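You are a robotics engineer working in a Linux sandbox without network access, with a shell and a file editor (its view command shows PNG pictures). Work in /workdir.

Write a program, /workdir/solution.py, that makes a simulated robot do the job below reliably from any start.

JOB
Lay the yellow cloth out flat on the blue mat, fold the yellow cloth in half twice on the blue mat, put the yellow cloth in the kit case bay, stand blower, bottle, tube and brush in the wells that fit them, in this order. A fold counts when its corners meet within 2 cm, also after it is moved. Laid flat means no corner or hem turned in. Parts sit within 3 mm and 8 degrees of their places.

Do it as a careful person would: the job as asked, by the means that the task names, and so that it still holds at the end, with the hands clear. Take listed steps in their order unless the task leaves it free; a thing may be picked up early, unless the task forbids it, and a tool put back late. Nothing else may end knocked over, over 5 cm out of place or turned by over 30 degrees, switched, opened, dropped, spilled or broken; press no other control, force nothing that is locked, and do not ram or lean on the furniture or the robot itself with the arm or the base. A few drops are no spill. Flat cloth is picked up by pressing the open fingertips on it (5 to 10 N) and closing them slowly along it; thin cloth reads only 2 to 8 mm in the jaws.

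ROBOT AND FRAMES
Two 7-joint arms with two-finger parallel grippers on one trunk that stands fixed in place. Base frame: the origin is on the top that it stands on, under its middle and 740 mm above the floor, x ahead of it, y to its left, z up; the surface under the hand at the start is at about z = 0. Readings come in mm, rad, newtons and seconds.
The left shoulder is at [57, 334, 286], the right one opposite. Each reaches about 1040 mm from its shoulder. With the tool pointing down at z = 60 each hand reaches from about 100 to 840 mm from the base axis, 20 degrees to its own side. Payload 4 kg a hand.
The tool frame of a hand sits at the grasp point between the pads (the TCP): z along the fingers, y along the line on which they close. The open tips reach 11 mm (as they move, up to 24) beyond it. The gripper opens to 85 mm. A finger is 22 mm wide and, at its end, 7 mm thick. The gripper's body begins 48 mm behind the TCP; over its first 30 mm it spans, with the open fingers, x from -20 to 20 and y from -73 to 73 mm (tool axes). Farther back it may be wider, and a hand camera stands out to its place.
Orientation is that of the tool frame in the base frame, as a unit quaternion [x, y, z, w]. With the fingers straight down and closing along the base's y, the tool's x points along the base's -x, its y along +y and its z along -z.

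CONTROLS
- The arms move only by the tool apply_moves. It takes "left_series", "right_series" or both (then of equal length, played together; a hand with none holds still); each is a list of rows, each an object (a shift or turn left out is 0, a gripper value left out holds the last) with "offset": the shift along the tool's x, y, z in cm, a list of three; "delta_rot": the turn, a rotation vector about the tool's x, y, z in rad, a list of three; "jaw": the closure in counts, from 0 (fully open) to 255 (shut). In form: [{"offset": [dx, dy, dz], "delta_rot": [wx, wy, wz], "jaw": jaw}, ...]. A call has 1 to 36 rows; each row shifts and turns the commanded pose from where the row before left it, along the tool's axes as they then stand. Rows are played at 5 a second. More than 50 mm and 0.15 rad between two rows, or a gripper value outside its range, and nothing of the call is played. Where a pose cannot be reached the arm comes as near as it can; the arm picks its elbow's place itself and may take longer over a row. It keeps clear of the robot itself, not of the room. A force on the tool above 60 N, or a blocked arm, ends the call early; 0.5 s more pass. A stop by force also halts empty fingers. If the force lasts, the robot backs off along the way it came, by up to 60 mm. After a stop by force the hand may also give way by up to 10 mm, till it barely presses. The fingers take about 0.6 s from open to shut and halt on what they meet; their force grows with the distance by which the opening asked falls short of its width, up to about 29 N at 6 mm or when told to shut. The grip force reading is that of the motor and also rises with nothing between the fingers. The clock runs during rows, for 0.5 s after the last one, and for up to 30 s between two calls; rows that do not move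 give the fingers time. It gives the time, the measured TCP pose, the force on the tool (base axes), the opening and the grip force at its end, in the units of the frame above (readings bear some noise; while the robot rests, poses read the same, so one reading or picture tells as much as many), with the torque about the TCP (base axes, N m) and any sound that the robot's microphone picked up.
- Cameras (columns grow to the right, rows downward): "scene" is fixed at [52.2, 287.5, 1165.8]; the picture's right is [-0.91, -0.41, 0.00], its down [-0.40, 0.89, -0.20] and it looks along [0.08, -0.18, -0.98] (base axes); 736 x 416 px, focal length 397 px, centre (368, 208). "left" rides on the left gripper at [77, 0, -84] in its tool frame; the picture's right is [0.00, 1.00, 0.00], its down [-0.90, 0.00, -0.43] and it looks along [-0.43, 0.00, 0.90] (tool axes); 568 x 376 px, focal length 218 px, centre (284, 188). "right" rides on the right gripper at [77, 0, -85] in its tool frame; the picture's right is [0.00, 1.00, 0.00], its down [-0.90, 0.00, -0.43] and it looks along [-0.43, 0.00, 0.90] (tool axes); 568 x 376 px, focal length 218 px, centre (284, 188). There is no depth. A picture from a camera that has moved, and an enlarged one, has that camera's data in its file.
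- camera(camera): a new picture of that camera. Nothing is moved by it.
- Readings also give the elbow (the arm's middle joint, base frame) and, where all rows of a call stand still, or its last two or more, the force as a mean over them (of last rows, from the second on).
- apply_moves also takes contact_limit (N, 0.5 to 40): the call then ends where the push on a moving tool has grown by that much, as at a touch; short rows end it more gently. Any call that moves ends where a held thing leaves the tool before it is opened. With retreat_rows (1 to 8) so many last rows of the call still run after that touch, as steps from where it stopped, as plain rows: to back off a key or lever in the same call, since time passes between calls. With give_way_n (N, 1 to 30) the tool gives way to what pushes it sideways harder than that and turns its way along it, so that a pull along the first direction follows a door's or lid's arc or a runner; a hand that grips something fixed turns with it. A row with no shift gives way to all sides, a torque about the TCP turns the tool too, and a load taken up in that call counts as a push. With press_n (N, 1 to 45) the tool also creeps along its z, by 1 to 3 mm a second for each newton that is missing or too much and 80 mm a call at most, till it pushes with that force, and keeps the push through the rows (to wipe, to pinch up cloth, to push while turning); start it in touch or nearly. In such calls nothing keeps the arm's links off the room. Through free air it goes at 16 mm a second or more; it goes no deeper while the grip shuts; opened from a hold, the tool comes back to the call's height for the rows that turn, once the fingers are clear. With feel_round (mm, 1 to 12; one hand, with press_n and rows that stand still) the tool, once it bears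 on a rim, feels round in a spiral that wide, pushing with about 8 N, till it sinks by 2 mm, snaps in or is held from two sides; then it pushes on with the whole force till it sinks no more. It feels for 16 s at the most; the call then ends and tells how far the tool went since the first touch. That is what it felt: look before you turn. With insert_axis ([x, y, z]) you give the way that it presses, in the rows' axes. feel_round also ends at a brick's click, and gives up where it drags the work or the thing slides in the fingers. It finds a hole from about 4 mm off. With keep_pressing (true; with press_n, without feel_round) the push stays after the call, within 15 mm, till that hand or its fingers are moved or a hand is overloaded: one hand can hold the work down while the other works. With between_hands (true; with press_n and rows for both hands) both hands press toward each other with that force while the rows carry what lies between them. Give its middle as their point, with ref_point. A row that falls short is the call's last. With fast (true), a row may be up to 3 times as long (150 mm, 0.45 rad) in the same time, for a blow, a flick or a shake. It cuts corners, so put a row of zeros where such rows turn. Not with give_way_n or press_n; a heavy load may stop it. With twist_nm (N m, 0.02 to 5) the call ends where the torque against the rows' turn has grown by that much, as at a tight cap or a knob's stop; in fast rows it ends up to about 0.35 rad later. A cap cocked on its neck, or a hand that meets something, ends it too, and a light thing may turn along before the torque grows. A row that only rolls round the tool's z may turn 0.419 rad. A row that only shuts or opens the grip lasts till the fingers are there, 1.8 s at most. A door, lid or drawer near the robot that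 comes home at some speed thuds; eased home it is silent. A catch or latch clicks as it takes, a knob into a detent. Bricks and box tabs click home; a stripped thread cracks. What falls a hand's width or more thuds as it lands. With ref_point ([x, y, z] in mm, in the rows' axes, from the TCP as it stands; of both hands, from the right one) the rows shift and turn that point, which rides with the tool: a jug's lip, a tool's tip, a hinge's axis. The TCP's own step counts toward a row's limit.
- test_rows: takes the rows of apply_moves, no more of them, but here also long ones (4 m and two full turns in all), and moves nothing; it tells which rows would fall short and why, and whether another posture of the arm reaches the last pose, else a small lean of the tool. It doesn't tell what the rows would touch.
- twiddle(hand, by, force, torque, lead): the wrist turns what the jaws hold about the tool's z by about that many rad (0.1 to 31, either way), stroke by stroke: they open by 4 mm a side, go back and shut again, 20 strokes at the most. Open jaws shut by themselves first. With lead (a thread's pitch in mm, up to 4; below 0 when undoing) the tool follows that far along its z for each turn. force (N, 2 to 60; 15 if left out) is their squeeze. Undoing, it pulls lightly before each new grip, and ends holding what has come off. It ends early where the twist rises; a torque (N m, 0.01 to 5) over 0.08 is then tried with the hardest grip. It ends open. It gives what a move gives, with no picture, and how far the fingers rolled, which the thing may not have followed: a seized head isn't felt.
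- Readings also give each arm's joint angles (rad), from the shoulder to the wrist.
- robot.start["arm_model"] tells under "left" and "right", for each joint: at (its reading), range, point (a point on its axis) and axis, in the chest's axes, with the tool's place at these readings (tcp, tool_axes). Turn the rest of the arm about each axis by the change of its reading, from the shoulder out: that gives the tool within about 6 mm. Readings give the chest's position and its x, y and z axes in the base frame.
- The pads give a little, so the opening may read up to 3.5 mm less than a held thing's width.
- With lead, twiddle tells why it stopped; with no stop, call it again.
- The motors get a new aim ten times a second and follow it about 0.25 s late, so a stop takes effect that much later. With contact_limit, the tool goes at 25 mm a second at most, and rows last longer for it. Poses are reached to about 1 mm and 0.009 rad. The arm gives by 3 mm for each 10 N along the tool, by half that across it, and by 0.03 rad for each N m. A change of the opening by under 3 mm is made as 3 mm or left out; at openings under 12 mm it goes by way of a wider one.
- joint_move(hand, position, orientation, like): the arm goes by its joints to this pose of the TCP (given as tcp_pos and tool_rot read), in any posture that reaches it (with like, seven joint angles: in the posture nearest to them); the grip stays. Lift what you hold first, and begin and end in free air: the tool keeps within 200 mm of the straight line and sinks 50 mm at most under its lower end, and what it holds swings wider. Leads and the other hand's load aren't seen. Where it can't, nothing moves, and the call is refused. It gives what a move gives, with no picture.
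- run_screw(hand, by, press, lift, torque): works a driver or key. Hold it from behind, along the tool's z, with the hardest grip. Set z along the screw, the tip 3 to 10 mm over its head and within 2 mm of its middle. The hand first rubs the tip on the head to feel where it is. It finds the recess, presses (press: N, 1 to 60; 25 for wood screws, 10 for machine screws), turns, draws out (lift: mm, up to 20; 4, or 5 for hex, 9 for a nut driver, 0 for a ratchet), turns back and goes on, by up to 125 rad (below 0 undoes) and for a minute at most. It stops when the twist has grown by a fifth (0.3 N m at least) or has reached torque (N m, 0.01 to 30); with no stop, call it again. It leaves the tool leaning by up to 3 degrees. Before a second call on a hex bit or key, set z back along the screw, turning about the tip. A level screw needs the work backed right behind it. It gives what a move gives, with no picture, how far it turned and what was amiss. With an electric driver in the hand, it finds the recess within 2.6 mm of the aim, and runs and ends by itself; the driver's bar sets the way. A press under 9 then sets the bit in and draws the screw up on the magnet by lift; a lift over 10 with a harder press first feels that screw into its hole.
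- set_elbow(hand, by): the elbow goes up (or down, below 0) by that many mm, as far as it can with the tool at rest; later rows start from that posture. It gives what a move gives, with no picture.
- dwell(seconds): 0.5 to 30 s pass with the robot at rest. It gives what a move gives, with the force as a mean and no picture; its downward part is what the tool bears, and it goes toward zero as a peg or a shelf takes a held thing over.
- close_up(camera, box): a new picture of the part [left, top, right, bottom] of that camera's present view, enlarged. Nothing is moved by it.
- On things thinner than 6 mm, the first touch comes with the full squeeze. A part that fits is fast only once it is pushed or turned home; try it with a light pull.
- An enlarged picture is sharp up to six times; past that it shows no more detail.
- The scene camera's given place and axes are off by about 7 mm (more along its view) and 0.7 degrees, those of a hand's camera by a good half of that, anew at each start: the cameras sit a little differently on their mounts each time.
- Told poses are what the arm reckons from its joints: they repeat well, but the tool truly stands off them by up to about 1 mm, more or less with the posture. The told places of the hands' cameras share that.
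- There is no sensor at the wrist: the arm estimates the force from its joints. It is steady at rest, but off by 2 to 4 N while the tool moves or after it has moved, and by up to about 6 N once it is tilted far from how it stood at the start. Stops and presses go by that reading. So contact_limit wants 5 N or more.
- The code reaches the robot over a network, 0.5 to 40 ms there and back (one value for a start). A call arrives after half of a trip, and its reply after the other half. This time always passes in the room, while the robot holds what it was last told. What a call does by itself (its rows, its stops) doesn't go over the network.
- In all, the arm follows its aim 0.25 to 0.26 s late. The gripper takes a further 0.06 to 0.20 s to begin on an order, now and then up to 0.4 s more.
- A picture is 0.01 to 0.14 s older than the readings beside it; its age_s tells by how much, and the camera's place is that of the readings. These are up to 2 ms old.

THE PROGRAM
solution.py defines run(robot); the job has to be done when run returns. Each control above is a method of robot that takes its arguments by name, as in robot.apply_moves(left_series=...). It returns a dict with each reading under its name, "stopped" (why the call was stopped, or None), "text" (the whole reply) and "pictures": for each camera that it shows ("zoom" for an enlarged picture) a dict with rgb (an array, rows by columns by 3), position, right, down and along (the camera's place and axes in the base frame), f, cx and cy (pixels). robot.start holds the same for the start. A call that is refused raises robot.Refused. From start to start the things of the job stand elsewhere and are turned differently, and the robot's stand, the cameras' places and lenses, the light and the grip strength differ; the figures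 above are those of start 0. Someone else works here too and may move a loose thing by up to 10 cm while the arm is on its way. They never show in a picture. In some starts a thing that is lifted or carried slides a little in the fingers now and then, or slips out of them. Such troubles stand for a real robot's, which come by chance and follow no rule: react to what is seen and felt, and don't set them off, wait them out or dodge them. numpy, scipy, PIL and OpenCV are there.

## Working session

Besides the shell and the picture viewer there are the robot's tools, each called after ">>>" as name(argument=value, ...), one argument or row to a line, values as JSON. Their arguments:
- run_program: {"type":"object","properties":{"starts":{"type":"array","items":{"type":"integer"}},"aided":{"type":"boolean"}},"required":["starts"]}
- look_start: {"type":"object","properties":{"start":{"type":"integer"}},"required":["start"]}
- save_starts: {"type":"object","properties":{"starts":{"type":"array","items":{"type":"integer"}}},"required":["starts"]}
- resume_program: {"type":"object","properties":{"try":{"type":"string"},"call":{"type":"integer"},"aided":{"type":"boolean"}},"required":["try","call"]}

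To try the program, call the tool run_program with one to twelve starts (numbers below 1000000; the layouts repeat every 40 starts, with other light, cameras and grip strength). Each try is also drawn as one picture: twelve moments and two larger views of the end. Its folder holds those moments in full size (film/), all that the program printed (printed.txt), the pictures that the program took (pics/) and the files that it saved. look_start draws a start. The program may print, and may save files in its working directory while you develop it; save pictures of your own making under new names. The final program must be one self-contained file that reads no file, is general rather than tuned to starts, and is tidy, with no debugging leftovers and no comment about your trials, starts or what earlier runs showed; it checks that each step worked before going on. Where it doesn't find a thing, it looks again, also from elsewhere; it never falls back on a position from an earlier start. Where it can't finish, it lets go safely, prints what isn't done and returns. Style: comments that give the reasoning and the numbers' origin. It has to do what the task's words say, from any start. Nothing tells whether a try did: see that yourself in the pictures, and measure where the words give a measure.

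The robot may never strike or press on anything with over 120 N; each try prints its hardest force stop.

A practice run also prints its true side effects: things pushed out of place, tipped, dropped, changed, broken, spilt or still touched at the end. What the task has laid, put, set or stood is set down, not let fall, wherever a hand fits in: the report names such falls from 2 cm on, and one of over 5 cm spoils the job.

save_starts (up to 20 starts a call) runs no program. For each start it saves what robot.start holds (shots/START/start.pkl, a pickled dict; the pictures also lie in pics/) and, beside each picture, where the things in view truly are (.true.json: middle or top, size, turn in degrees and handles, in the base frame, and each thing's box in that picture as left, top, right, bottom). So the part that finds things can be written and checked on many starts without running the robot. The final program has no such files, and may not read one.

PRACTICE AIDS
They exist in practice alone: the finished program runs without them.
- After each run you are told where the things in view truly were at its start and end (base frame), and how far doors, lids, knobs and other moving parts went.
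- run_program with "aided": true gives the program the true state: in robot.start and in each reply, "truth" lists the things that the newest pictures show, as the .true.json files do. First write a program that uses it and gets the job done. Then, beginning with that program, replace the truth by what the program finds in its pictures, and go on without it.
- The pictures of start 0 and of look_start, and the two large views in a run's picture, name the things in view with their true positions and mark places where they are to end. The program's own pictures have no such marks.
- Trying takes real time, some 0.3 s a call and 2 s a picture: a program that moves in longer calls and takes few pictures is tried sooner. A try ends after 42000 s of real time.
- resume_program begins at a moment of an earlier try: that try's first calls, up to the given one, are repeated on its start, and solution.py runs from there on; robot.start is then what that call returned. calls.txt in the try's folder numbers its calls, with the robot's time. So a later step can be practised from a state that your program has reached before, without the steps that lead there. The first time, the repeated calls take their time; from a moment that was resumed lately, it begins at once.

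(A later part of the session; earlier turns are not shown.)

View /workdir/pics/a.png

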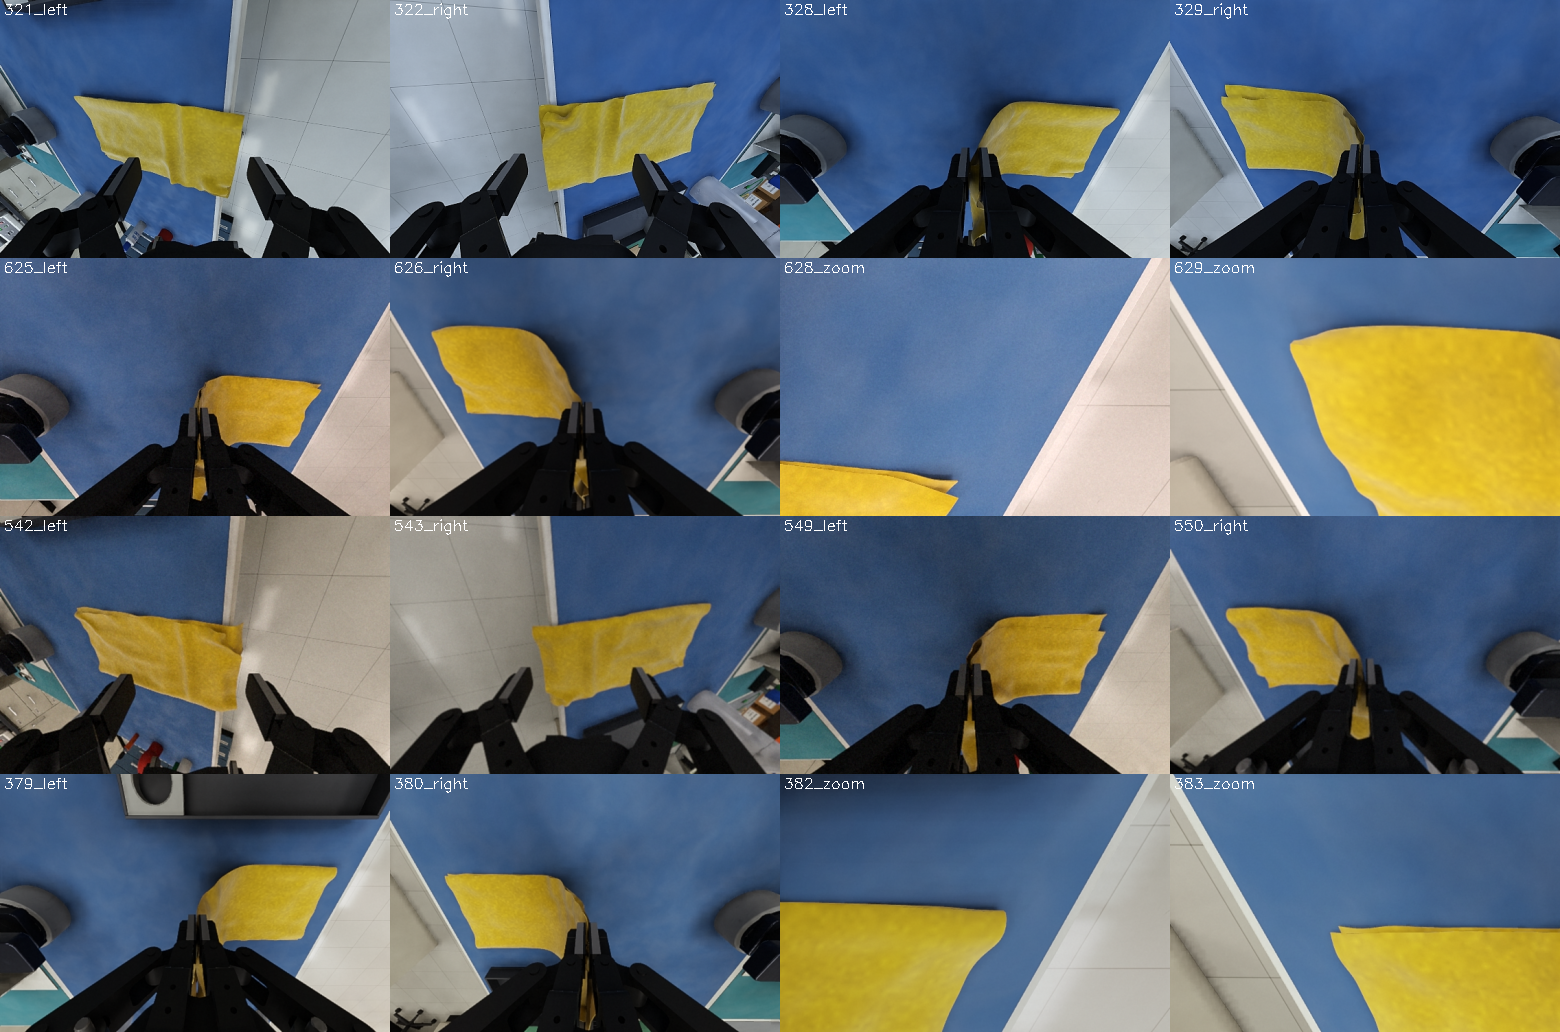

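```bash
cd /workdir; ls; wc -l dev/*.py | tail -60; cat mk; nproc; free -g
```

```text
__pycache__
dev
fl
lg
ll
mk
mont.py
pics
pl
runs
shots
solution.py
start0
summ.py
sv
    55 dev/e28.py
    54 dev/e29.py
    29 dev/e3.py
    56 dev/e30.py
     6 dev/e31.py
    40 dev/e4.py
    38 dev/e5.py
    11 dev/e6.py
    20 dev/e7.py
    25 dev/e8.py
    12 dev/e9.py
     8 dev/ed.py
    25 dev/fake.py
    11 dev/full.py
    80 dev/hang.py
    87 dev/lib0.py
    64 dev/lib1.py
    40 dev/lib2.py
    26 dev/lib3.py
    13 dev/looks.py
    32 dev/off.py
   208 dev/outline.py
   424 dev/parts.py
   408 dev/parts_v047.py
     9 dev/picof.py
    17 dev/probe.py
    90 dev/spy.py
   135 dev/survey.py
    13 dev/t1.py
    20 dev/t10.py
    27 dev/t11.py
    17 dev/t12.py
    25 dev/t13.py
    44 dev/t14.py
    13 dev/t15.py
     4 dev/t16.py
    16 dev/t17.py
    19 dev/t18.py
    10 dev/t19.py
    19 dev/t2.py
     5 dev/t20.py
    17 dev/t21.py
    17 dev/t22.py
    12 dev/t23.py
    25 dev/t24.py
    11 dev/t25.py
    11 dev/t26.py
    18 dev/t27.py
     9 dev/t28.py
    23 dev/t29.py
     9 dev/t3.py
    18 dev/t30.py
    22 dev/t4.py
    27 dev/t5.py
    17 dev/t6.py
     8 dev/t7.py
    15 dev/t8.py
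    14 dev/t9.py
   462 dev/vision.py
  6701 total
#!/bin/bash
cd /workdir/dev; for f in "$@"; do cat $f.py; echo; echo; done > ../solution.py; python3 -m py_compile ../solution.py
2
               total        used        free      shared  buff/cache   available
Mem:               3           0           3           0           0           3
Swap:              0           0           0
```

```bash
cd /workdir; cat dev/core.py
```

```text
from dataclasses import dataclass, replace
from functools import cached_property
import itertools
import re

import cv2
import numpy as np
from scipy import ndimage
from scipy.optimize import least_squares
from scipy.spatial.distance import cdist
from scipy.spatial.transform import Rotation

# Lengths are in mm and angles in degrees, in the base frame, unless a name says otherwise.

HANDS = ("left", "right")
SIDE = {"left": 1, "right": -1}
OTHER = {"left": "right", "right": "left"}
UP = np.array([0.0, 0.0, 1.0])
TOOL_DOWN = np.diag([-1.0, 1.0, -1.0])
JAW_MAX, HALF_FINGER = 85.0, 11.0
ROW_S, ROW_RAD, CALL_ROWS = 0.2, 0.14, 36  # apply_moves' row time and limits, the turn with a margin
FULL_SPEED = 240.0                         # mm/s: 48 of the 50 mm allowed in a row

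# From arm_model: the wrist lies 310 behind the TCP; with these links and the elbow's
# stop at 145 degrees it can be 243 to 735 from the shoulder. A margin is kept at both ends.
SHOULDER = {hand: np.array([60.0, 330.0 * SIDE[hand], 286.0]) for hand in HANDS}
UPPER_ARM, FOREARM, WRIST_BACK = 421.0, 314.0, 310.0
WRIST_NEAR, WRIST_FAR = 256.0, 712.0
WRIST_BEND, WRIST_ROLL = 110.0, 165.0  # the last two joints stop at 117 and 175


class Trouble(Exception):
    """A step did not work; the message says what was seen or felt."""


def unit(vector):
    return np.asarray(vector, float) / max(np.linalg.norm(vector), 1e-9)


def heading(angle):
    return np.array([np.cos(np.radians(angle)), np.sin(np.radians(angle))])


def bearing(vector):
    return float(np.degrees(np.arctan2(vector[1], vector[0])))


def wrap(angle):
    return (angle + 180.0) % 360.0 - 180.0


def left_of(vector):
    return np.array([-vector[1], vector[0]])


def at_height(xy, z):
    xy = np.asarray(xy, float)[..., :2]
    return np.concatenate([xy, np.full(xy.shape[:-1] + (1,), float(z))], axis=-1)


def tip_reach(opening):
    """How far the tips stand beyond the TCP: an arc through the stated 11 (open) and 24 (shut)."""
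    return 24.4 - 57.0 + np.sqrt(57.0 ** 2 - (opening / 2 - 5.0) ** 2)


# ---------------------------------------------------------------- moving the arms


@dataclass(frozen=True, eq=False)
class Pose:
    """A hand's pose. At yaw 0 it closes along y, with its camera toward the robot; yaw is not
    wrapped, so that a turn never crosses the wrist's stop. lean points where the wrist leans to."""
    pos: np.ndarray
    yaw: float
    lean: np.ndarray = (0.0, 0.0)

    def __post_init__(self):
        object.__setattr__(self, "pos", np.array(self.pos, float))
        object.__setattr__(self, "lean", np.array(self.lean, float))

    @cached_property
    def axes(self):
        lean = Rotation.from_rotvec([-self.lean[1], self.lean[0], 0.0], degrees=True)
        return (lean * Rotation.from_euler("z", self.yaw, degrees=True)).as_matrix() @ TOOL_DOWN

    @property
    def wrist(self):
        return self.pos - WRIST_BACK * self.axes[:, 2]

    def moved(self, shift):
        return replace(self, pos=self.pos + shift)

    def raised(self, by):
        return self.moved([0.0, 0.0, by])

    def toward(self, other, share):
        return Pose(self.pos + share * (other.pos - self.pos), self.yaw + share * (other.yaw - self.yaw),
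                    self.lean + share * (other.lean - self.lean))


def tilted(pos, yaw, tilt):
    """A pose tilted about the closing line, with the camera on the upper side."""
    return Pose(pos, yaw, tilt * heading(yaw))


def middle_yaw(hand, pose):
    """The yaw at which the last joint is at zero: the camera then faces away from the shoulder."""
    return bearing(pose.wrist - SHOULDER[hand]) + 180.0 * SIDE[hand]


def unwound(hand, pose):
    """The same pose, its yaw counted within the wrist's range."""
    middle = middle_yaw(hand, pose)
    return replace(pose, yaw=middle + wrap(pose.yaw - middle))


def forearm(hand, pose):
    """The direction from the elbow, in its highest place, to the wrist."""
    reach = pose.wrist - SHOULDER[hand]
    span = np.linalg.norm(reach)
    share = np.clip((span ** 2 + FOREARM ** 2 - UPPER_ARM ** 2) / (2 * span * FOREARM), -1, 1)
    return share * reach / span - np.sqrt(1 - share ** 2) * unit(UP - reach * reach[2] / span ** 2)


def plain_posture(hand, pose):
    """The seven joint angles at which the arm takes this pose within one upright plane."""
    azimuth, lower, tool = bearing(pose.wrist - SHOULDER[hand]), forearm(hand, pose), pose.axes[:, 2]
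    upper, hinge = unit(pose.wrist - FOREARM * lower - SHOULDER[hand]), at_height(heading(azimuth + 90), 0)

    def angle(first, second, axis):
        return np.degrees(np.arctan2(np.linalg.det([first, second, axis]), first @ second))

    bend, roll = unit(np.cross(lower, tool)), middle_yaw(hand, pose) - pose.yaw
    roll += wrap(angle(bend, -pose.axes[:, 1], tool) - roll)
    return np.array([-SIDE[hand] * azimuth, angle(UP, upper, hinge), 0, angle(upper, lower, hinge),
                     SIDE[hand] * angle(hinge, bend, lower), angle(lower, tool, bend), SIDE[hand] * roll])


def in_reach(hand, pose, roll=WRIST_ROLL):
    """Whether the arm takes this pose in its plain posture, with all joints well within their ranges."""
    return (WRIST_NEAR < np.linalg.norm(pose.wrist - SHOULDER[hand]) < WRIST_FAR
            and bool(np.all(np.abs(plain_posture(hand, pose)[5:]) < (WRIST_BEND, roll))))


def row_between(old, new):
    return {"offset": (old.axes.T @ (new.pos - old.pos) / 10).tolist(),
            "delta_rot": Rotation.from_matrix(old.axes.T @ new.axes).as_rotvec().tolist()}


def hand_balls(pose, opening):
    """The hand and wrist as balls (middles, radii), measured in the other hand's pictures."""
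    finger = [(x, side * (opening / 2 + 3.5), tip_reach(opening) - back, 5.5)
              for x in (-6, 6) for back in (5.5, 15, 25, 35) for side in (-1, 1)]
    links = [(0, side * y, z, radius) for side in (-1, 1)
             for y, z, radius in ((opening / 2 + 14, -20, 17), (opening / 4 + 30, -45, 21), (46, -68, 23))]
    body = [(0, 0, -70, 32), (0, 0, -110, 42), (82, 0, -98, 22), (50, 0, -100, 24), (-34, 0, -98, 27),
            (52, 25, -148, 33), (52, -25, -148, 33)] + [(0, 0, z, 52) for z in range(-160, -320, -50)]
    balls = np.array(finger + links + body, float)
    return pose.pos + balls[:, :3] @ pose.axes.T, balls[:, 3]


def gap_between(first, second):
    """The least gap between two sets of balls."""
    return float(np.min(cdist(first[0], second[0]) - first[1][:, None] - second[1]))


def hands_gap(poses, opening):
    """The gap between the hands. The robot itself holds their points 178 behind the TCP about 131 apart."""
    wrists = [poses[hand].pos - 178 * poses[hand].axes[:, 2] for hand in HANDS]
    return min(np.linalg.norm(wrists[0] - wrists[1]) - 133,
               gap_between(*(hand_balls(poses[hand], opening) for hand in HANDS)))


def arms_gap(poses):
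    """The gap between the forearms, which the robot keeps about 140 apart."""
    left, right = (poses[hand].wrist - np.linspace(0, FOREARM, 9)[:, None] * forearm(hand, poses[hand]) for hand in HANDS)
    return cdist(left, right).min() - 140


def along_way(first, last, pitch=40.0):
    """Both hands' poses along a straight stretch, about pitch mm (or half as many degrees) apart."""
    length = max(max(np.linalg.norm(last[hand].pos - first[hand].pos), 2 * abs(last[hand].yaw - first[hand].yaw))
                 for hand in last)
    return [{**first, **{hand: first[hand].toward(last[hand], share) for hand in last}}
            for share in np.linspace(0, 1, int(length / pitch) + 2)[1:]]


@dataclass
class Step:
    """One straight stretch for one or both hands; the jaws go evenly to their new opening."""
    poses: dict = None
    jaws: dict = None
    speed: float = FULL_SPEED
    rows: int = 1


class Arms:
    """Turns absolute poses into apply_moves' relative rows and keeps the newest readings."""

    def __init__(self, robot):
        self.robot = robot
        self.readings = dict(robot.start)
        self.aim, self.jaw = {}, {}
        for hand in HANDS:
            self.aim[hand] = self.first_pose(hand)
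            self.jaw[hand] = self.width(hand)

    def first_pose(self, hand):
        pose = self.measured(hand, 0.0)
        last_joint = np.degrees(self.readings[hand + "_joint angles"][6])
        return self.measured(hand, middle_yaw(hand, pose) - SIDE[hand] * last_joint)

    def measured(self, hand, near_yaw):
        axes = Rotation.from_quat(self.readings[hand + "_tool_rot"]).as_matrix()
        back = -axes[:, 2]
        lean = unit(back[:2]) * np.degrees(np.arctan2(np.linalg.norm(back[:2]), back[2]))
        upright = Rotation.from_rotvec([lean[1], -lean[0], 0.0], degrees=True).as_matrix() @ axes
        yaw = near_yaw + wrap(bearing(-upright[:, 0]) - near_yaw)
        return Pose(self.readings[hand + "_tcp_pos"], yaw, lean)

    def pose(self, hand):
        return self.measured(hand, self.aim[hand].yaw)

    def width(self, hand):
        return self.readings[hand + "_width"]

    def force(self, hand):
        return np.array(self.readings[hand + "_ft_force"], float)

    def winding(self, hand):
        """How far the first and third joints have wound away from the plain posture."""
        off = np.degrees(self.readings[hand + "_joint angles"]) - plain_posture(hand, self.pose(hand))
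        return np.abs(off[[0, 2]]).max()

    def unwind(self, hand):
        """Brings the arm back to its plain posture, if it can. The hand ends where it began."""
        pose = self.pose(hand)
        log('unwind', hand, round(self.winding(hand)))
        try:
            self.readings.update(self.robot.joint_move(
                hand=hand, position=pose.pos.tolist(), orientation=Rotation.from_matrix(pose.axes).as_quat().tolist(),
                like=np.radians(plain_posture(hand, pose)).tolist()))
        except self.robot.Refused as refusal:
            print("The arm keeps its posture:", refusal)
        self.aim[hand] = self.pose(hand)

    def rows_for(self, steps, hands):
        """The rows of these steps, each with the aims and openings that it leads to."""
        aim, jaw, rows = dict(self.aim), dict(self.jaw), []
        for step in steps:
            first, first_jaw = dict(aim), dict(jaw)
            goal, count = {**aim, **(step.poses or {})}, step.rows
            for hand in hands:
                shift = np.linalg.norm(goal[hand].pos - aim[hand].pos)
                marks = [aim[hand].toward(goal[hand], share).axes for share in np.linspace(0, 1, 5)]
                turn = 4 * max(Rotation.from_matrix(a.T @ b).magnitude() for a, b in zip(marks, marks[1:]))
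                count = max(count, int(np.ceil(shift / (step.speed * ROW_S))), int(np.ceil(turn / ROW_RAD)))
            for share in np.arange(1, count + 1) / count:
                row = {}
                for hand in hands:
                    new = first[hand].toward(goal[hand], share)
                    row[hand], aim[hand] = row_between(aim[hand], new), new
                    if hand in (step.jaws or {}):
                        jaw[hand] = first_jaw[hand] + share * (step.jaws[hand] - first_jaw[hand])
                        row[hand]["jaw"] = int(np.clip(round(255 * (1 - jaw[hand] / JAW_MAX)), 0, 255))
                rows.append((row, dict(aim), dict(jaw)))
        return rows

    def move(self, *steps, **options):
        """Plays the steps. Returns why they ended early, or None."""
        hands = [hand for hand in HANDS if any(hand in {**(s.poses or {}), **(s.jaws or {})} for s in steps)]
        rows = self.rows_for(steps, hands)
        for first in range(0, len(rows), CALL_ROWS):
            part = rows[first:first + CALL_ROWS]
            series = {hand + "_series": [row[hand] for row, *_ in part] for hand in hands}
            reply = self.robot.apply_moves(**series, **options)
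            self.readings.update(reply)
            short = next((line for line in reply["text"].splitlines() if "out of reach" in line), None)
            cause = reply["stopped"] or short
            last = re.search(r"row (\d+)", reply["text"]) if cause else None
            _, self.aim, self.jaw = part[min(int(last.group(1)), len(part)) - 1 if last else -1]
            # Rows add to the robot's own aim, which it resets at a stop or at a joint's end. The readings
            # show that aim, except while the tool presses on something or the hands are held apart.
            apart = hands_gap(self.aim, max(self.jaw.values())) > 0
            for hand in hands:
                seen, aim = self.pose(hand), self.aim[hand]
                astray = (np.linalg.norm(seen.lean - aim.lean) > 1.5
                          or np.linalg.norm(seen.pos - aim.pos) > 1.5 and seen.pos[2] > 75)
                if DEBUG and not cause and (np.linalg.norm(seen.pos - aim.pos) > 4 or np.linalg.norm(seen.lean - aim.lean) > 1): log('OFF', hand, apart, R0(seen.pos - aim.pos, 1), R0(seen.lean - aim.lean, 1))
                if cause or "press_n" in options or astray and apart:
                    self.aim[hand] = seen
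            if cause:
                return cause
        return None

    def go(self, *steps, **options):
        """Plays steps that have to run to their end."""
        cause = self.move(*steps, **options)
        if cause:
            raise Trouble(f"a move ended early: {cause}")

    def settle(self, *steps):
        """Plays steps that end in free air and rests there, so that pictures and readings agree."""
        self.go(*steps, Step(rows=2))
        for hand in steps[-1].poses:
            self.aim[hand] = replace(self.aim[hand], pos=self.pose(hand).pos)

    def can_follow(self, way):
        """Asks the robot whether the hands can go through these poses from where they are."""
        aim, series = dict(self.aim), {hand: [] for hand in HANDS if any(hand in poses for poses in way)}
        for poses in way:
            first, goal = dict(aim), {**aim, **poses}
            count = int(max(abs(goal[hand].yaw - aim[hand].yaw) for hand in series) // 60) + 1
            for share, hand in itertools.product(np.arange(1, count + 1) / count, series):
                new = first[hand].toward(goal[hand], share)
                series[hand].append(row_between(aim[hand], new))
                aim[hand] = new
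        try:
            text = self.robot.test_rows(**{hand + "_series": rows for hand, rows in series.items()})["text"]
        except self.robot.Refused:
            return False
        return "every row is in reach" in text and "fall short" not in text
```

```bash
cd /workdir; wc dev/cloth.py; sed -n 1,330p dev/cloth.py
```

```text
  674  5004 40138 dev/cloth.py
# ---------------------------------------------------------------- handling the cloth

PRESS = 0.8       # the arm gives 3 mm for 10 N: this and the cloth's 1.7 mm press with about 8 N
INSET = 9.0       # of a pinch from the corner: the finger covers it, or it would fold round the finger
SLACK = 3.0       # left between two grips, since taut cloth would be pulled out of one
RIDGE = 1.4, 2.75  # one layer's ridge reads 1.5 to 2.4 in the jaws; less slips out, and more is two layers
EMPTY = 0.25      # shut jaws read 0.0, and 0.7 more for each layer between them
NEAR = 125.0      # the least x for hanging cloth, which then clears the mast's foot
HANG = np.array([350.0, 40.0, 470.0])  # the cloth's diagonal (424) then hangs clear of the case
HANG_YAWS = 135.0 + np.arange(-150, 151, 30)
WATCH = tilted([350, -220, 215], -90, 75)
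ASIDE = {"left": tilted([430, 400, 330], 90, 30), "right": tilted([430, -330, 250], -90, 45)}
RIM = 7.0         # of the table's white edge shows beyond the mat
OVERHANG = 19.0   # a finger can lift 10 to 25 mm of overhanging cloth from below
# The held end's way onto the lower one: how far short of it, how high, and the lean of a hand that has it
# by its faces. A higher arch would lift the lower half; under a lower one the crease has to roll, and drags it.
ARCH = ((110, 116, 8), (75, 95, 16), (42, 62, 22), (14, 28, 28))
LEANS = sorted(itertools.product((0, 5, -5, 10, -10, 15, -15, 20, -20, 28, 35), repeat=2), key=np.linalg.norm)
HEAP, FLAT, STRIP, PACKET, STOWED = range(5)


# A hem is pinched across, with the outer fingertip 3 on the cloth and the inner one at rest.
# Narrower pinches often push up no ridge.
PINCH, PINCH_DEPTH = 28.0, 31.0
LANDING = PINCH_DEPTH - 8  # a trace of the ridge stays, which leaves the released hem that much short


def holding(point, yaw, lean):
    """The pose that has the shut fingertips' middle at this point."""
    pose = Pose(point, yaw, lean)
    return pose.moved(-tip_reach(0) * pose.axes[:, 2])


def tips_at(point, yaw, tilt):
    """The pose with the shut fingertips' middle above this point, and their lowest edge at its height."""
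    return holding(point + HALF_FINGER * abs(np.sin(np.radians(tilt))) * UP, yaw, tilt * heading(yaw))


def tips_of(pose):
    return pose.pos + tip_reach(0) * pose.axes[:, 2]


def eased(hand, pose):
    """The pose, leant about its fingertips as little as it takes to be in reach."""
    away = unit((pose.wrist - SHOULDER[hand])[:2])
    options = (holding(tips_of(pose), pose.yaw, pose.lean + way * more * away) for more in range(0, 41, 4) for way in (1, -1))
    return next((option for option in options if in_reach(hand, option)), pose)


def abreast(middle, span, z, lean, turn=0.0):
    """Both hands side by side, closing along the bearing turn and leaning that way by lean. Their cameras
    are on the outer sides, and their wrists lean apart by 5 degrees to clear each other."""
    ahead, aside = heading(turn), heading(turn + 90)
    return {hand: eased(hand, holding(at_height(middle + SIDE[hand] * span / 2 * aside, z), turn + 270 * SIDE[hand],
                                      lean * ahead + 5 * SIDE[hand] * aside)) for hand in HANDS}


def opened_back(poses, opening):
    """The same hands opened toward the robot: their far fingertips stay where they are."""
    return {hand: pose.moved((tip_reach(0) - tip_reach(opening)) * pose.axes[:, 2]
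                             - opening / 2 * np.sign(pose.axes[0, 1]) * pose.axes[:, 1]) for hand, pose in poses.items()}


def shifted(poses, xy=(0, 0), z=0.0):
    return {hand: pose.moved(at_height(xy, z)) for hand, pose in poses.items()}


def span_of(poses):
    return tips_of(poses["left"]) - tips_of(poses["right"])


def spaced(poses, by):
    """Both hands' poses, this much further apart."""
    return {hand: pose.moved(SIDE[hand] * by / 2 * unit(span_of(poses))) for hand, pose in poses.items()}


@dataclass(frozen=True, eq=False)
class Mark:
    """A point of a hem at which a hand is to pinch it."""
    rim: np.ndarray
    inward: np.ndarray

    @property
    def point(self):
        """Where the fingertips meet."""
        return at_height(self.rim + PINCH_DEPTH * self.inward, 0)

    @property
    def slide(self):
        """How far the hand slides while it shuts: the inner finger stays put, so the cloth isn't dragged."""
        return PINCH / 2 * self.inward


def edge_marks(edge):
    return [Mark(rim, edge.inward) for rim in (edge.start + INSET * edge.along, edge.end - INSET * edge.along)]


@dataclass(frozen=True)
class Way:
    """Both hands' poses from a pinch to its release, and the mark that each one takes."""
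    cost: float
    poses: list
    marks: dict


def cheapest(ways):
    return min(filter(None, ways), key=lambda way: way.cost, default=None)


class Cloth:
    """Lays the cloth out, folds it and puts it into the bay. It looks before each step and
    goes on from the state that it sees, so a step that failed is made good."""

    def __init__(self, site):
        self.site, self.arms = site, site.arms
        self.stage, self.spreads, self.swept = HEAP, 0, False
        self.random = np.random.default_rng(1)

    @property
    def middle(self):
        """Where the flat cloth is to lie: 18 inside the mat's far edge and 45 from the case."""
        return np.array([self.site.far - 18, self.site.case.outline()[:, 1].min() - 45]) - CLOTH / 2

    @property
    def brink(self):
        """The x of the table's far edge."""
        return self.site.far + RIM

    def floor(self, xy):
        return CASE_FLOOR if self.site.case.in_bay(xy) else 0.0

    def look(self):
        """Finds the cloth and checks on the case from afar, then takes the outline from four sides."""
        site = self.site
        site.travel({**site.lookout(self.middle[1], (380, 380)), "left": site.over_case()})
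        whole = [site.eyes.look(hand) for hand in HANDS]
        site.follow_case(whole[0])
        rough = Outline(whole, (10, site.right), (site.far + 50, site.case.centre[1] + 140))
        low, high = rough.line.min(axis=0) - 30, rough.line.max(axis=0) + 30
        box, views = box_round((low + high) / 2, (high - low) / 2, 0, 20), []
        for reaches in ((380, 480), (480, 380)):
            site.travel(site.lookout(np.clip(rough.middle[1], -150, 220), reaches))
            views += [site.eyes.look(hand, box) for hand in HANDS]
        outline = Outline(views, low, high, self.floor(rough.middle) + 1)
        if DEBUG: dump(outline, self)
        return outline

    def stage_of(self, outline):
        """What the outline shows. A heap can look like a fold, so it counts one step on at the most."""
        lengths = np.array(sorted(outline.side_pairs, key=sum))
        stray = max(outline.stray(edge) for edge in outline.sides)
        beyond = outline.line[:, 0].max() - self.site.far

        def sized(short, long):
            return all(low < length < high for pair, (low, high) in zip(lengths, (short, long)) for length in pair)

        # A fold whose corners miss by some mm leaves the cloth wider than its half by half of that.
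        whole, half = (CLOTH - 17, CLOTH + 14), (CLOTH / 2 - 14, CLOTH / 2 + 11)
        packet = sized(half, half) and stray < 14
        stages = {STOWED: packet and self.site.case.in_bay(outline.line, -2), PACKET: packet and not self.site.case.in_bay(outline.middle),
                  STRIP: sized(half, whole) and stray < 11,
                  FLAT: sized(whole, whole) and stray < 14.5 and beyond < 4 and not outline.ears and outline.area > 0.96 * CLOTH ** 2}
        log('sides', R0(lengths), round(stray, 1), len(outline.ears), round(outline.area / CLOTH ** 2, 3), round(beyond))
        return max((stage for stage, seen in stages.items() if seen and beyond < RIM + 32 and stage <= self.stage + 1), default=HEAP)

    # ------------------------------------------------------------ pinching

    def has_room(self, hand, pose, opening, margin=8.0):
        return in_reach(hand, pose) and self.site.clearance(hand_balls(pose, opening)) > margin

    @staticmethod
    def pressed(poses, opening, slide):
        """Where the hands press on the mat with open fingers if, on shutting, they are to slide to these poses."""
        return shifted(poses, -np.asarray(slide), tip_reach(opening) - tip_reach(0) - PRESS)

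    def pinch(self, poses, opening, slide=(0, 0)):
        """Presses the fingertips on the cloth, shuts them and lifts them just off it. Returns the jaws' openings."""
        start = self.pressed(poses, opening, slide)
        self.arms.go(Step(shifted(start, z=13), speed=120), Step(start, speed=30), Step(rows=1),
                     Step(shifted(poses, z=-PRESS), dict.fromkeys(poses, 0), rows=7), Step(rows=2),
                     Step(shifted(poses, z=6), speed=30), Step(rows=1))
        log('pinch', [self.arms.width(h) for h in poses])
        return {hand: self.arms.width(hand) for hand in poses}

    def unpinch(self, poses, opening, slide=(0, 0)):
        """Undoes a pinch: the fingertips press on the cloth and draw its ridge flat as they open."""
        end = self.pressed(poses, opening + 3, slide)
        self.arms.go(Step(shifted(poses, z=-PRESS), speed=30), Step(end, dict.fromkeys(poses, opening + 3), rows=7),
                     Step(rows=1), Step(shifted(end, z=9), speed=30), Step(shifted(end, z=70)))

    def pair_way(self, marks, stations):
        """The best way for both hands through these pairs of points, closing across the line between them.
        They lean along it as little as it takes to have reach and room. None if no way does."""
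        ways = []
        for first, *cameras in itertools.product((0, 1), (0, 180), (0, 180)):
            ends = {"left": first, "right": 1 - first}
            turns = np.unwrap([bearing(pair[first] - pair[1 - first]) for pair in stations], period=360)
            if np.abs(wrap(turns - 90)).max() > 112:  # the arms would cross
                continue
            yaws, apart = {}, {}
            for hand, camera in zip(HANDS, cameras):
                halfway = Pose(stations[len(turns) // 2][ends[hand]], turns.mean() + camera)
                yaws[hand] = turns - turns.mean() + unwound(hand, halfway).yaw
                apart[hand] = SIDE[hand] * (-1 if camera else 1)

            def poses_at(index, leans):
                return {hand: tips_at(stations[index][ends[hand]], yaws[hand][index], apart[hand] * lean)
                        for hand, lean in zip(HANDS, leans)}

            def fits(poses):
                return (all(self.has_room(hand, pose, PINCH + 4) for hand, pose in poses.items())
                        and hands_gap(poses, PINCH + 4) > 4 and arms_gap(poses) > 10)

            take = next((leans for leans in LEANS if fits(poses_at(0, leans)) and fits(shifted(poses_at(0, leans), -marks[0].slide))), None)
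            lay = take and next((leans for leans in LEANS if fits(poses_at(-1, leans))), None)
            for start, end in ((take, take), (take, lay)) if lay else ():
                poses = [{hand: eased(hand, pose) for hand, pose in poses_at(index, leans).items()}
                         for index, leans in enumerate(np.linspace(start, end, len(stations)))]
                if all(fits(pair) for pair in poses):
                    turning = sum(abs(yaws[hand][0] - self.arms.aim[hand].yaw) for hand in HANDS) / 40
                    ways.append(Way(np.abs([start, end]).sum() + np.ptp(turns) / 6 + turning, poses,
                                    {hand: marks[index] for hand, index in ends.items()}))
                    break
        return cheapest(ways)

    def trailing_way(self, marks, lead, hang, end, outward, run):
        """The way to lift the cloth by these marks till it hangs free, and to trail it down for the length
        of run till the hands are at either side of end. What faced the bearing lead then faces outward."""
        points, back, swing = np.array([mark.point for mark in marks]), -heading(outward), wrap(outward - lead)
        start, end = points.mean(axis=0), at_height(end, self.floor(end))

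        def station(middle, share):
            return middle + turned(points - start, share * swing)

        # The hands rise over the cloth's middle, so that it isn't dragged.
        up = at_height(start[:2] + 0.45 * hang * np.mean([mark.inward for mark in marks], axis=0), hang + CASE_TOP)
        up[0] = max(up[0], NEAR)
        top = end + at_height(run * back, hang + CASE_TOP - end[2])
        stations = [points, station(start + [0.1, 0.1, 0.3] * (up - start), 0)]
        stations += [station(up + share * (top - up), share) for share in np.linspace(0, 1, int(abs(swing) / 25) + 3)]
        # The lower hem is either brushed along the mat before it lies down, or drawn in over the table's
        # edge, which catches what is tucked under and turns it out.
        down = ((0, hang - 70), (55, hang - 95), (150, 0.42 * hang)) if outward else ((0, hang), (40, hang - 14), (0.42 * hang, 0.72 * hang))
        stations += [station(end + at_height((run - gone) * back, z), 1) for gone, z in down + ((run - 30, 25), (run - 8, 8), (run, 0))]
        return self.pair_way(marks, stations)

    def get_ready(self, ready, opening, onward):
        """Brings the open hands to these poses. Returns whether they can go on from there through the further ones."""
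        for limit in (30, 10):
            self.site.unwind(limit)
            self.site.travel(ready, opening)
            if self.arms.can_follow(onward):
                return True
        return False

    def take(self, outline, way):
        """Pinches one layer of the cloth at the way's marks, after a last look from just above. Returns
        the way's further poses, spaced to suit the grips; None if the hands can't go there or took hold badly."""
        slide, poses = way.marks["left"].slide, {}
        if not self.get_ready(shifted(way.poses[0], -slide, 70), PINCH, way.poses):
            return None
        log('way', round(way.cost), [(round(p.yaw), round(p.lean @ heading(p.yaw))) for q in (way.poses[0], way.poses[-1]) for p in q.values()])
        for hand, mark in way.marks.items():
            shift = outline.shift_in(self.site.eyes.look(hand, box_round(mark.rim, 55, 0, 5)), mark.rim + 8 * mark.inward)
            if shift is None and self.stage == HEAP:  # high folds shift with the point of view
                return None
            if shift is None:
                raise Trouble("the cloth is no longer where it was")
            poses[hand] = way.poses[0][hand].moved(at_height(shift + outline.rim(mark.rim, mark.inward) * mark.inward, 0))
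            if not self.has_room(hand, poses[hand].moved(at_height(-slide, 0)), PINCH + 4, 5):
                return None
        if not all(RIDGE[0] < width < RIDGE[1] for width in self.pinch(poses, PINCH, slide).values()):
            self.unpinch(poses, PINCH, slide)
            return None
        more = np.linalg.norm(span_of(poses)) - np.linalg.norm(span_of(way.poses[0])) - SLACK
        return [spaced(pair, more) for pair in way.poses[1:]]

    def release_hem(self, poses, outward):
        self.unpinch(poses, PINCH, -(PINCH / 2 + 1.5) * heading(outward))

    # ------------------------------------------------------------ laying it flat

    def spread(self, outline):
        """Trails the cloth out by the neatest hem, or by a long part of one. Returns whether it did.
        A corner that tucked under tends to do so again, so chance has a growing share in the choice."""
        edges = outline.hems + [(edge, 60 + (CLOTH - edge.length) / 3) for edge in outline.hem_parts
                                if 120 < edge.length < CLOTH - 25]
        plans = []
        for number, (edge, flaws) in enumerate(sorted(edges, key=lambda pair: pair[1])[:5]):
            marks, lead = edge_marks(edge), bearing(-edge.inward)
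            for outward in (0, 180):
                if abs(wrap(outward - lead)) < 125 and max(mark.rim[0] for mark in marks) < self.site.far + 3:
                    end = self.middle + (CLOTH / 2 - PINCH_DEPTH + outward / 30) * heading(outward)
                    run = self.brink + 45 - end[0] if outward else min(end[0] - NEAR, 370)
                    way = self.trailing_way(marks, lead, np.hypot(CLOTH, CLOTH - edge.length) - PINCH_DEPTH + 5, end, outward, run)
                    if way:
                        tucks_stay = 25 if outward == 0 and outline.area > 0.88 * CLOTH ** 2 else 0
                        plans.append((flaws + tucks_stay + way.cost / 4 + self.random.uniform(0, 8 * self.spreads), number, way, outward))
        tried = []
        for _, number, way, outward in sorted(plans, key=lambda plan: plan[0]):
            if number not in tried and len(tried) < 3:
                tried.append(number)
                log('spread', round(np.linalg.norm(span_of(way.poses[0])) + 2 * INSET), 'faces', round(bearing(-way.marks['left'].inward)), 'to', outward)
                path = self.take(outline, way)
                if path:
                    self.arms.go(*(Step(poses, speed=150) for poses in path[:-6]), Step(rows=4),
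                                 *(Step(poses, speed=speed) for poses, speed in zip(path[-6:-1], (150, 100, 130, 130, 70))))
                    self.release_hem(path[-1], outward)
                    return True
        return False

    def sweep(self, ear):
        """Turns out a corner that is folded over on top. A shut fingertip catches the flap from the inside,
        rises with it, tips it over its fold and smooths it down. Returns whether a hand had the room."""
        ways = []
        for hand, side, tilt in itertools.product(HANDS, (90, -90), (0, 12, -12, 24)):
            first = unwound(hand, tips_at(at_height(ear.tip, 0), bearing(ear.inward) + side, tilt))
            way = [first.moved(at_height((inside + 7) * ear.inward, z)) for inside, z in (
                (2 * ear.gap + 18, 15), (2 * ear.gap + 18, 3), (2 * ear.gap - 4, 3), (ear.gap, 8), (ear.gap - 8, 8),
                (ear.gap - 18, 1.5), (ear.gap - 28, 1.5), (ear.gap - 28, 70))]
            if all(self.has_room(hand, pose, 0) for pose in way):
                ways.append((abs(tilt) + abs(first.yaw - self.arms.aim[hand].yaw) / 20, hand, way))
        if not ways:
            return False
        _, hand, way = min(ways, key=lambda option: option[0])
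        log('sweep', hand, R0(ear.tip), round(ear.gap))
        self.site.travel({hand: way[0].raised(55), OTHER[hand]: ASIDE[OTHER[hand]]}, 0)
        self.arms.go(*(Step({hand: pose}, speed=speed) for pose, speed in zip(way, (120, 30, 50, 50, 50, 40, 40, 120))))
        return True
```

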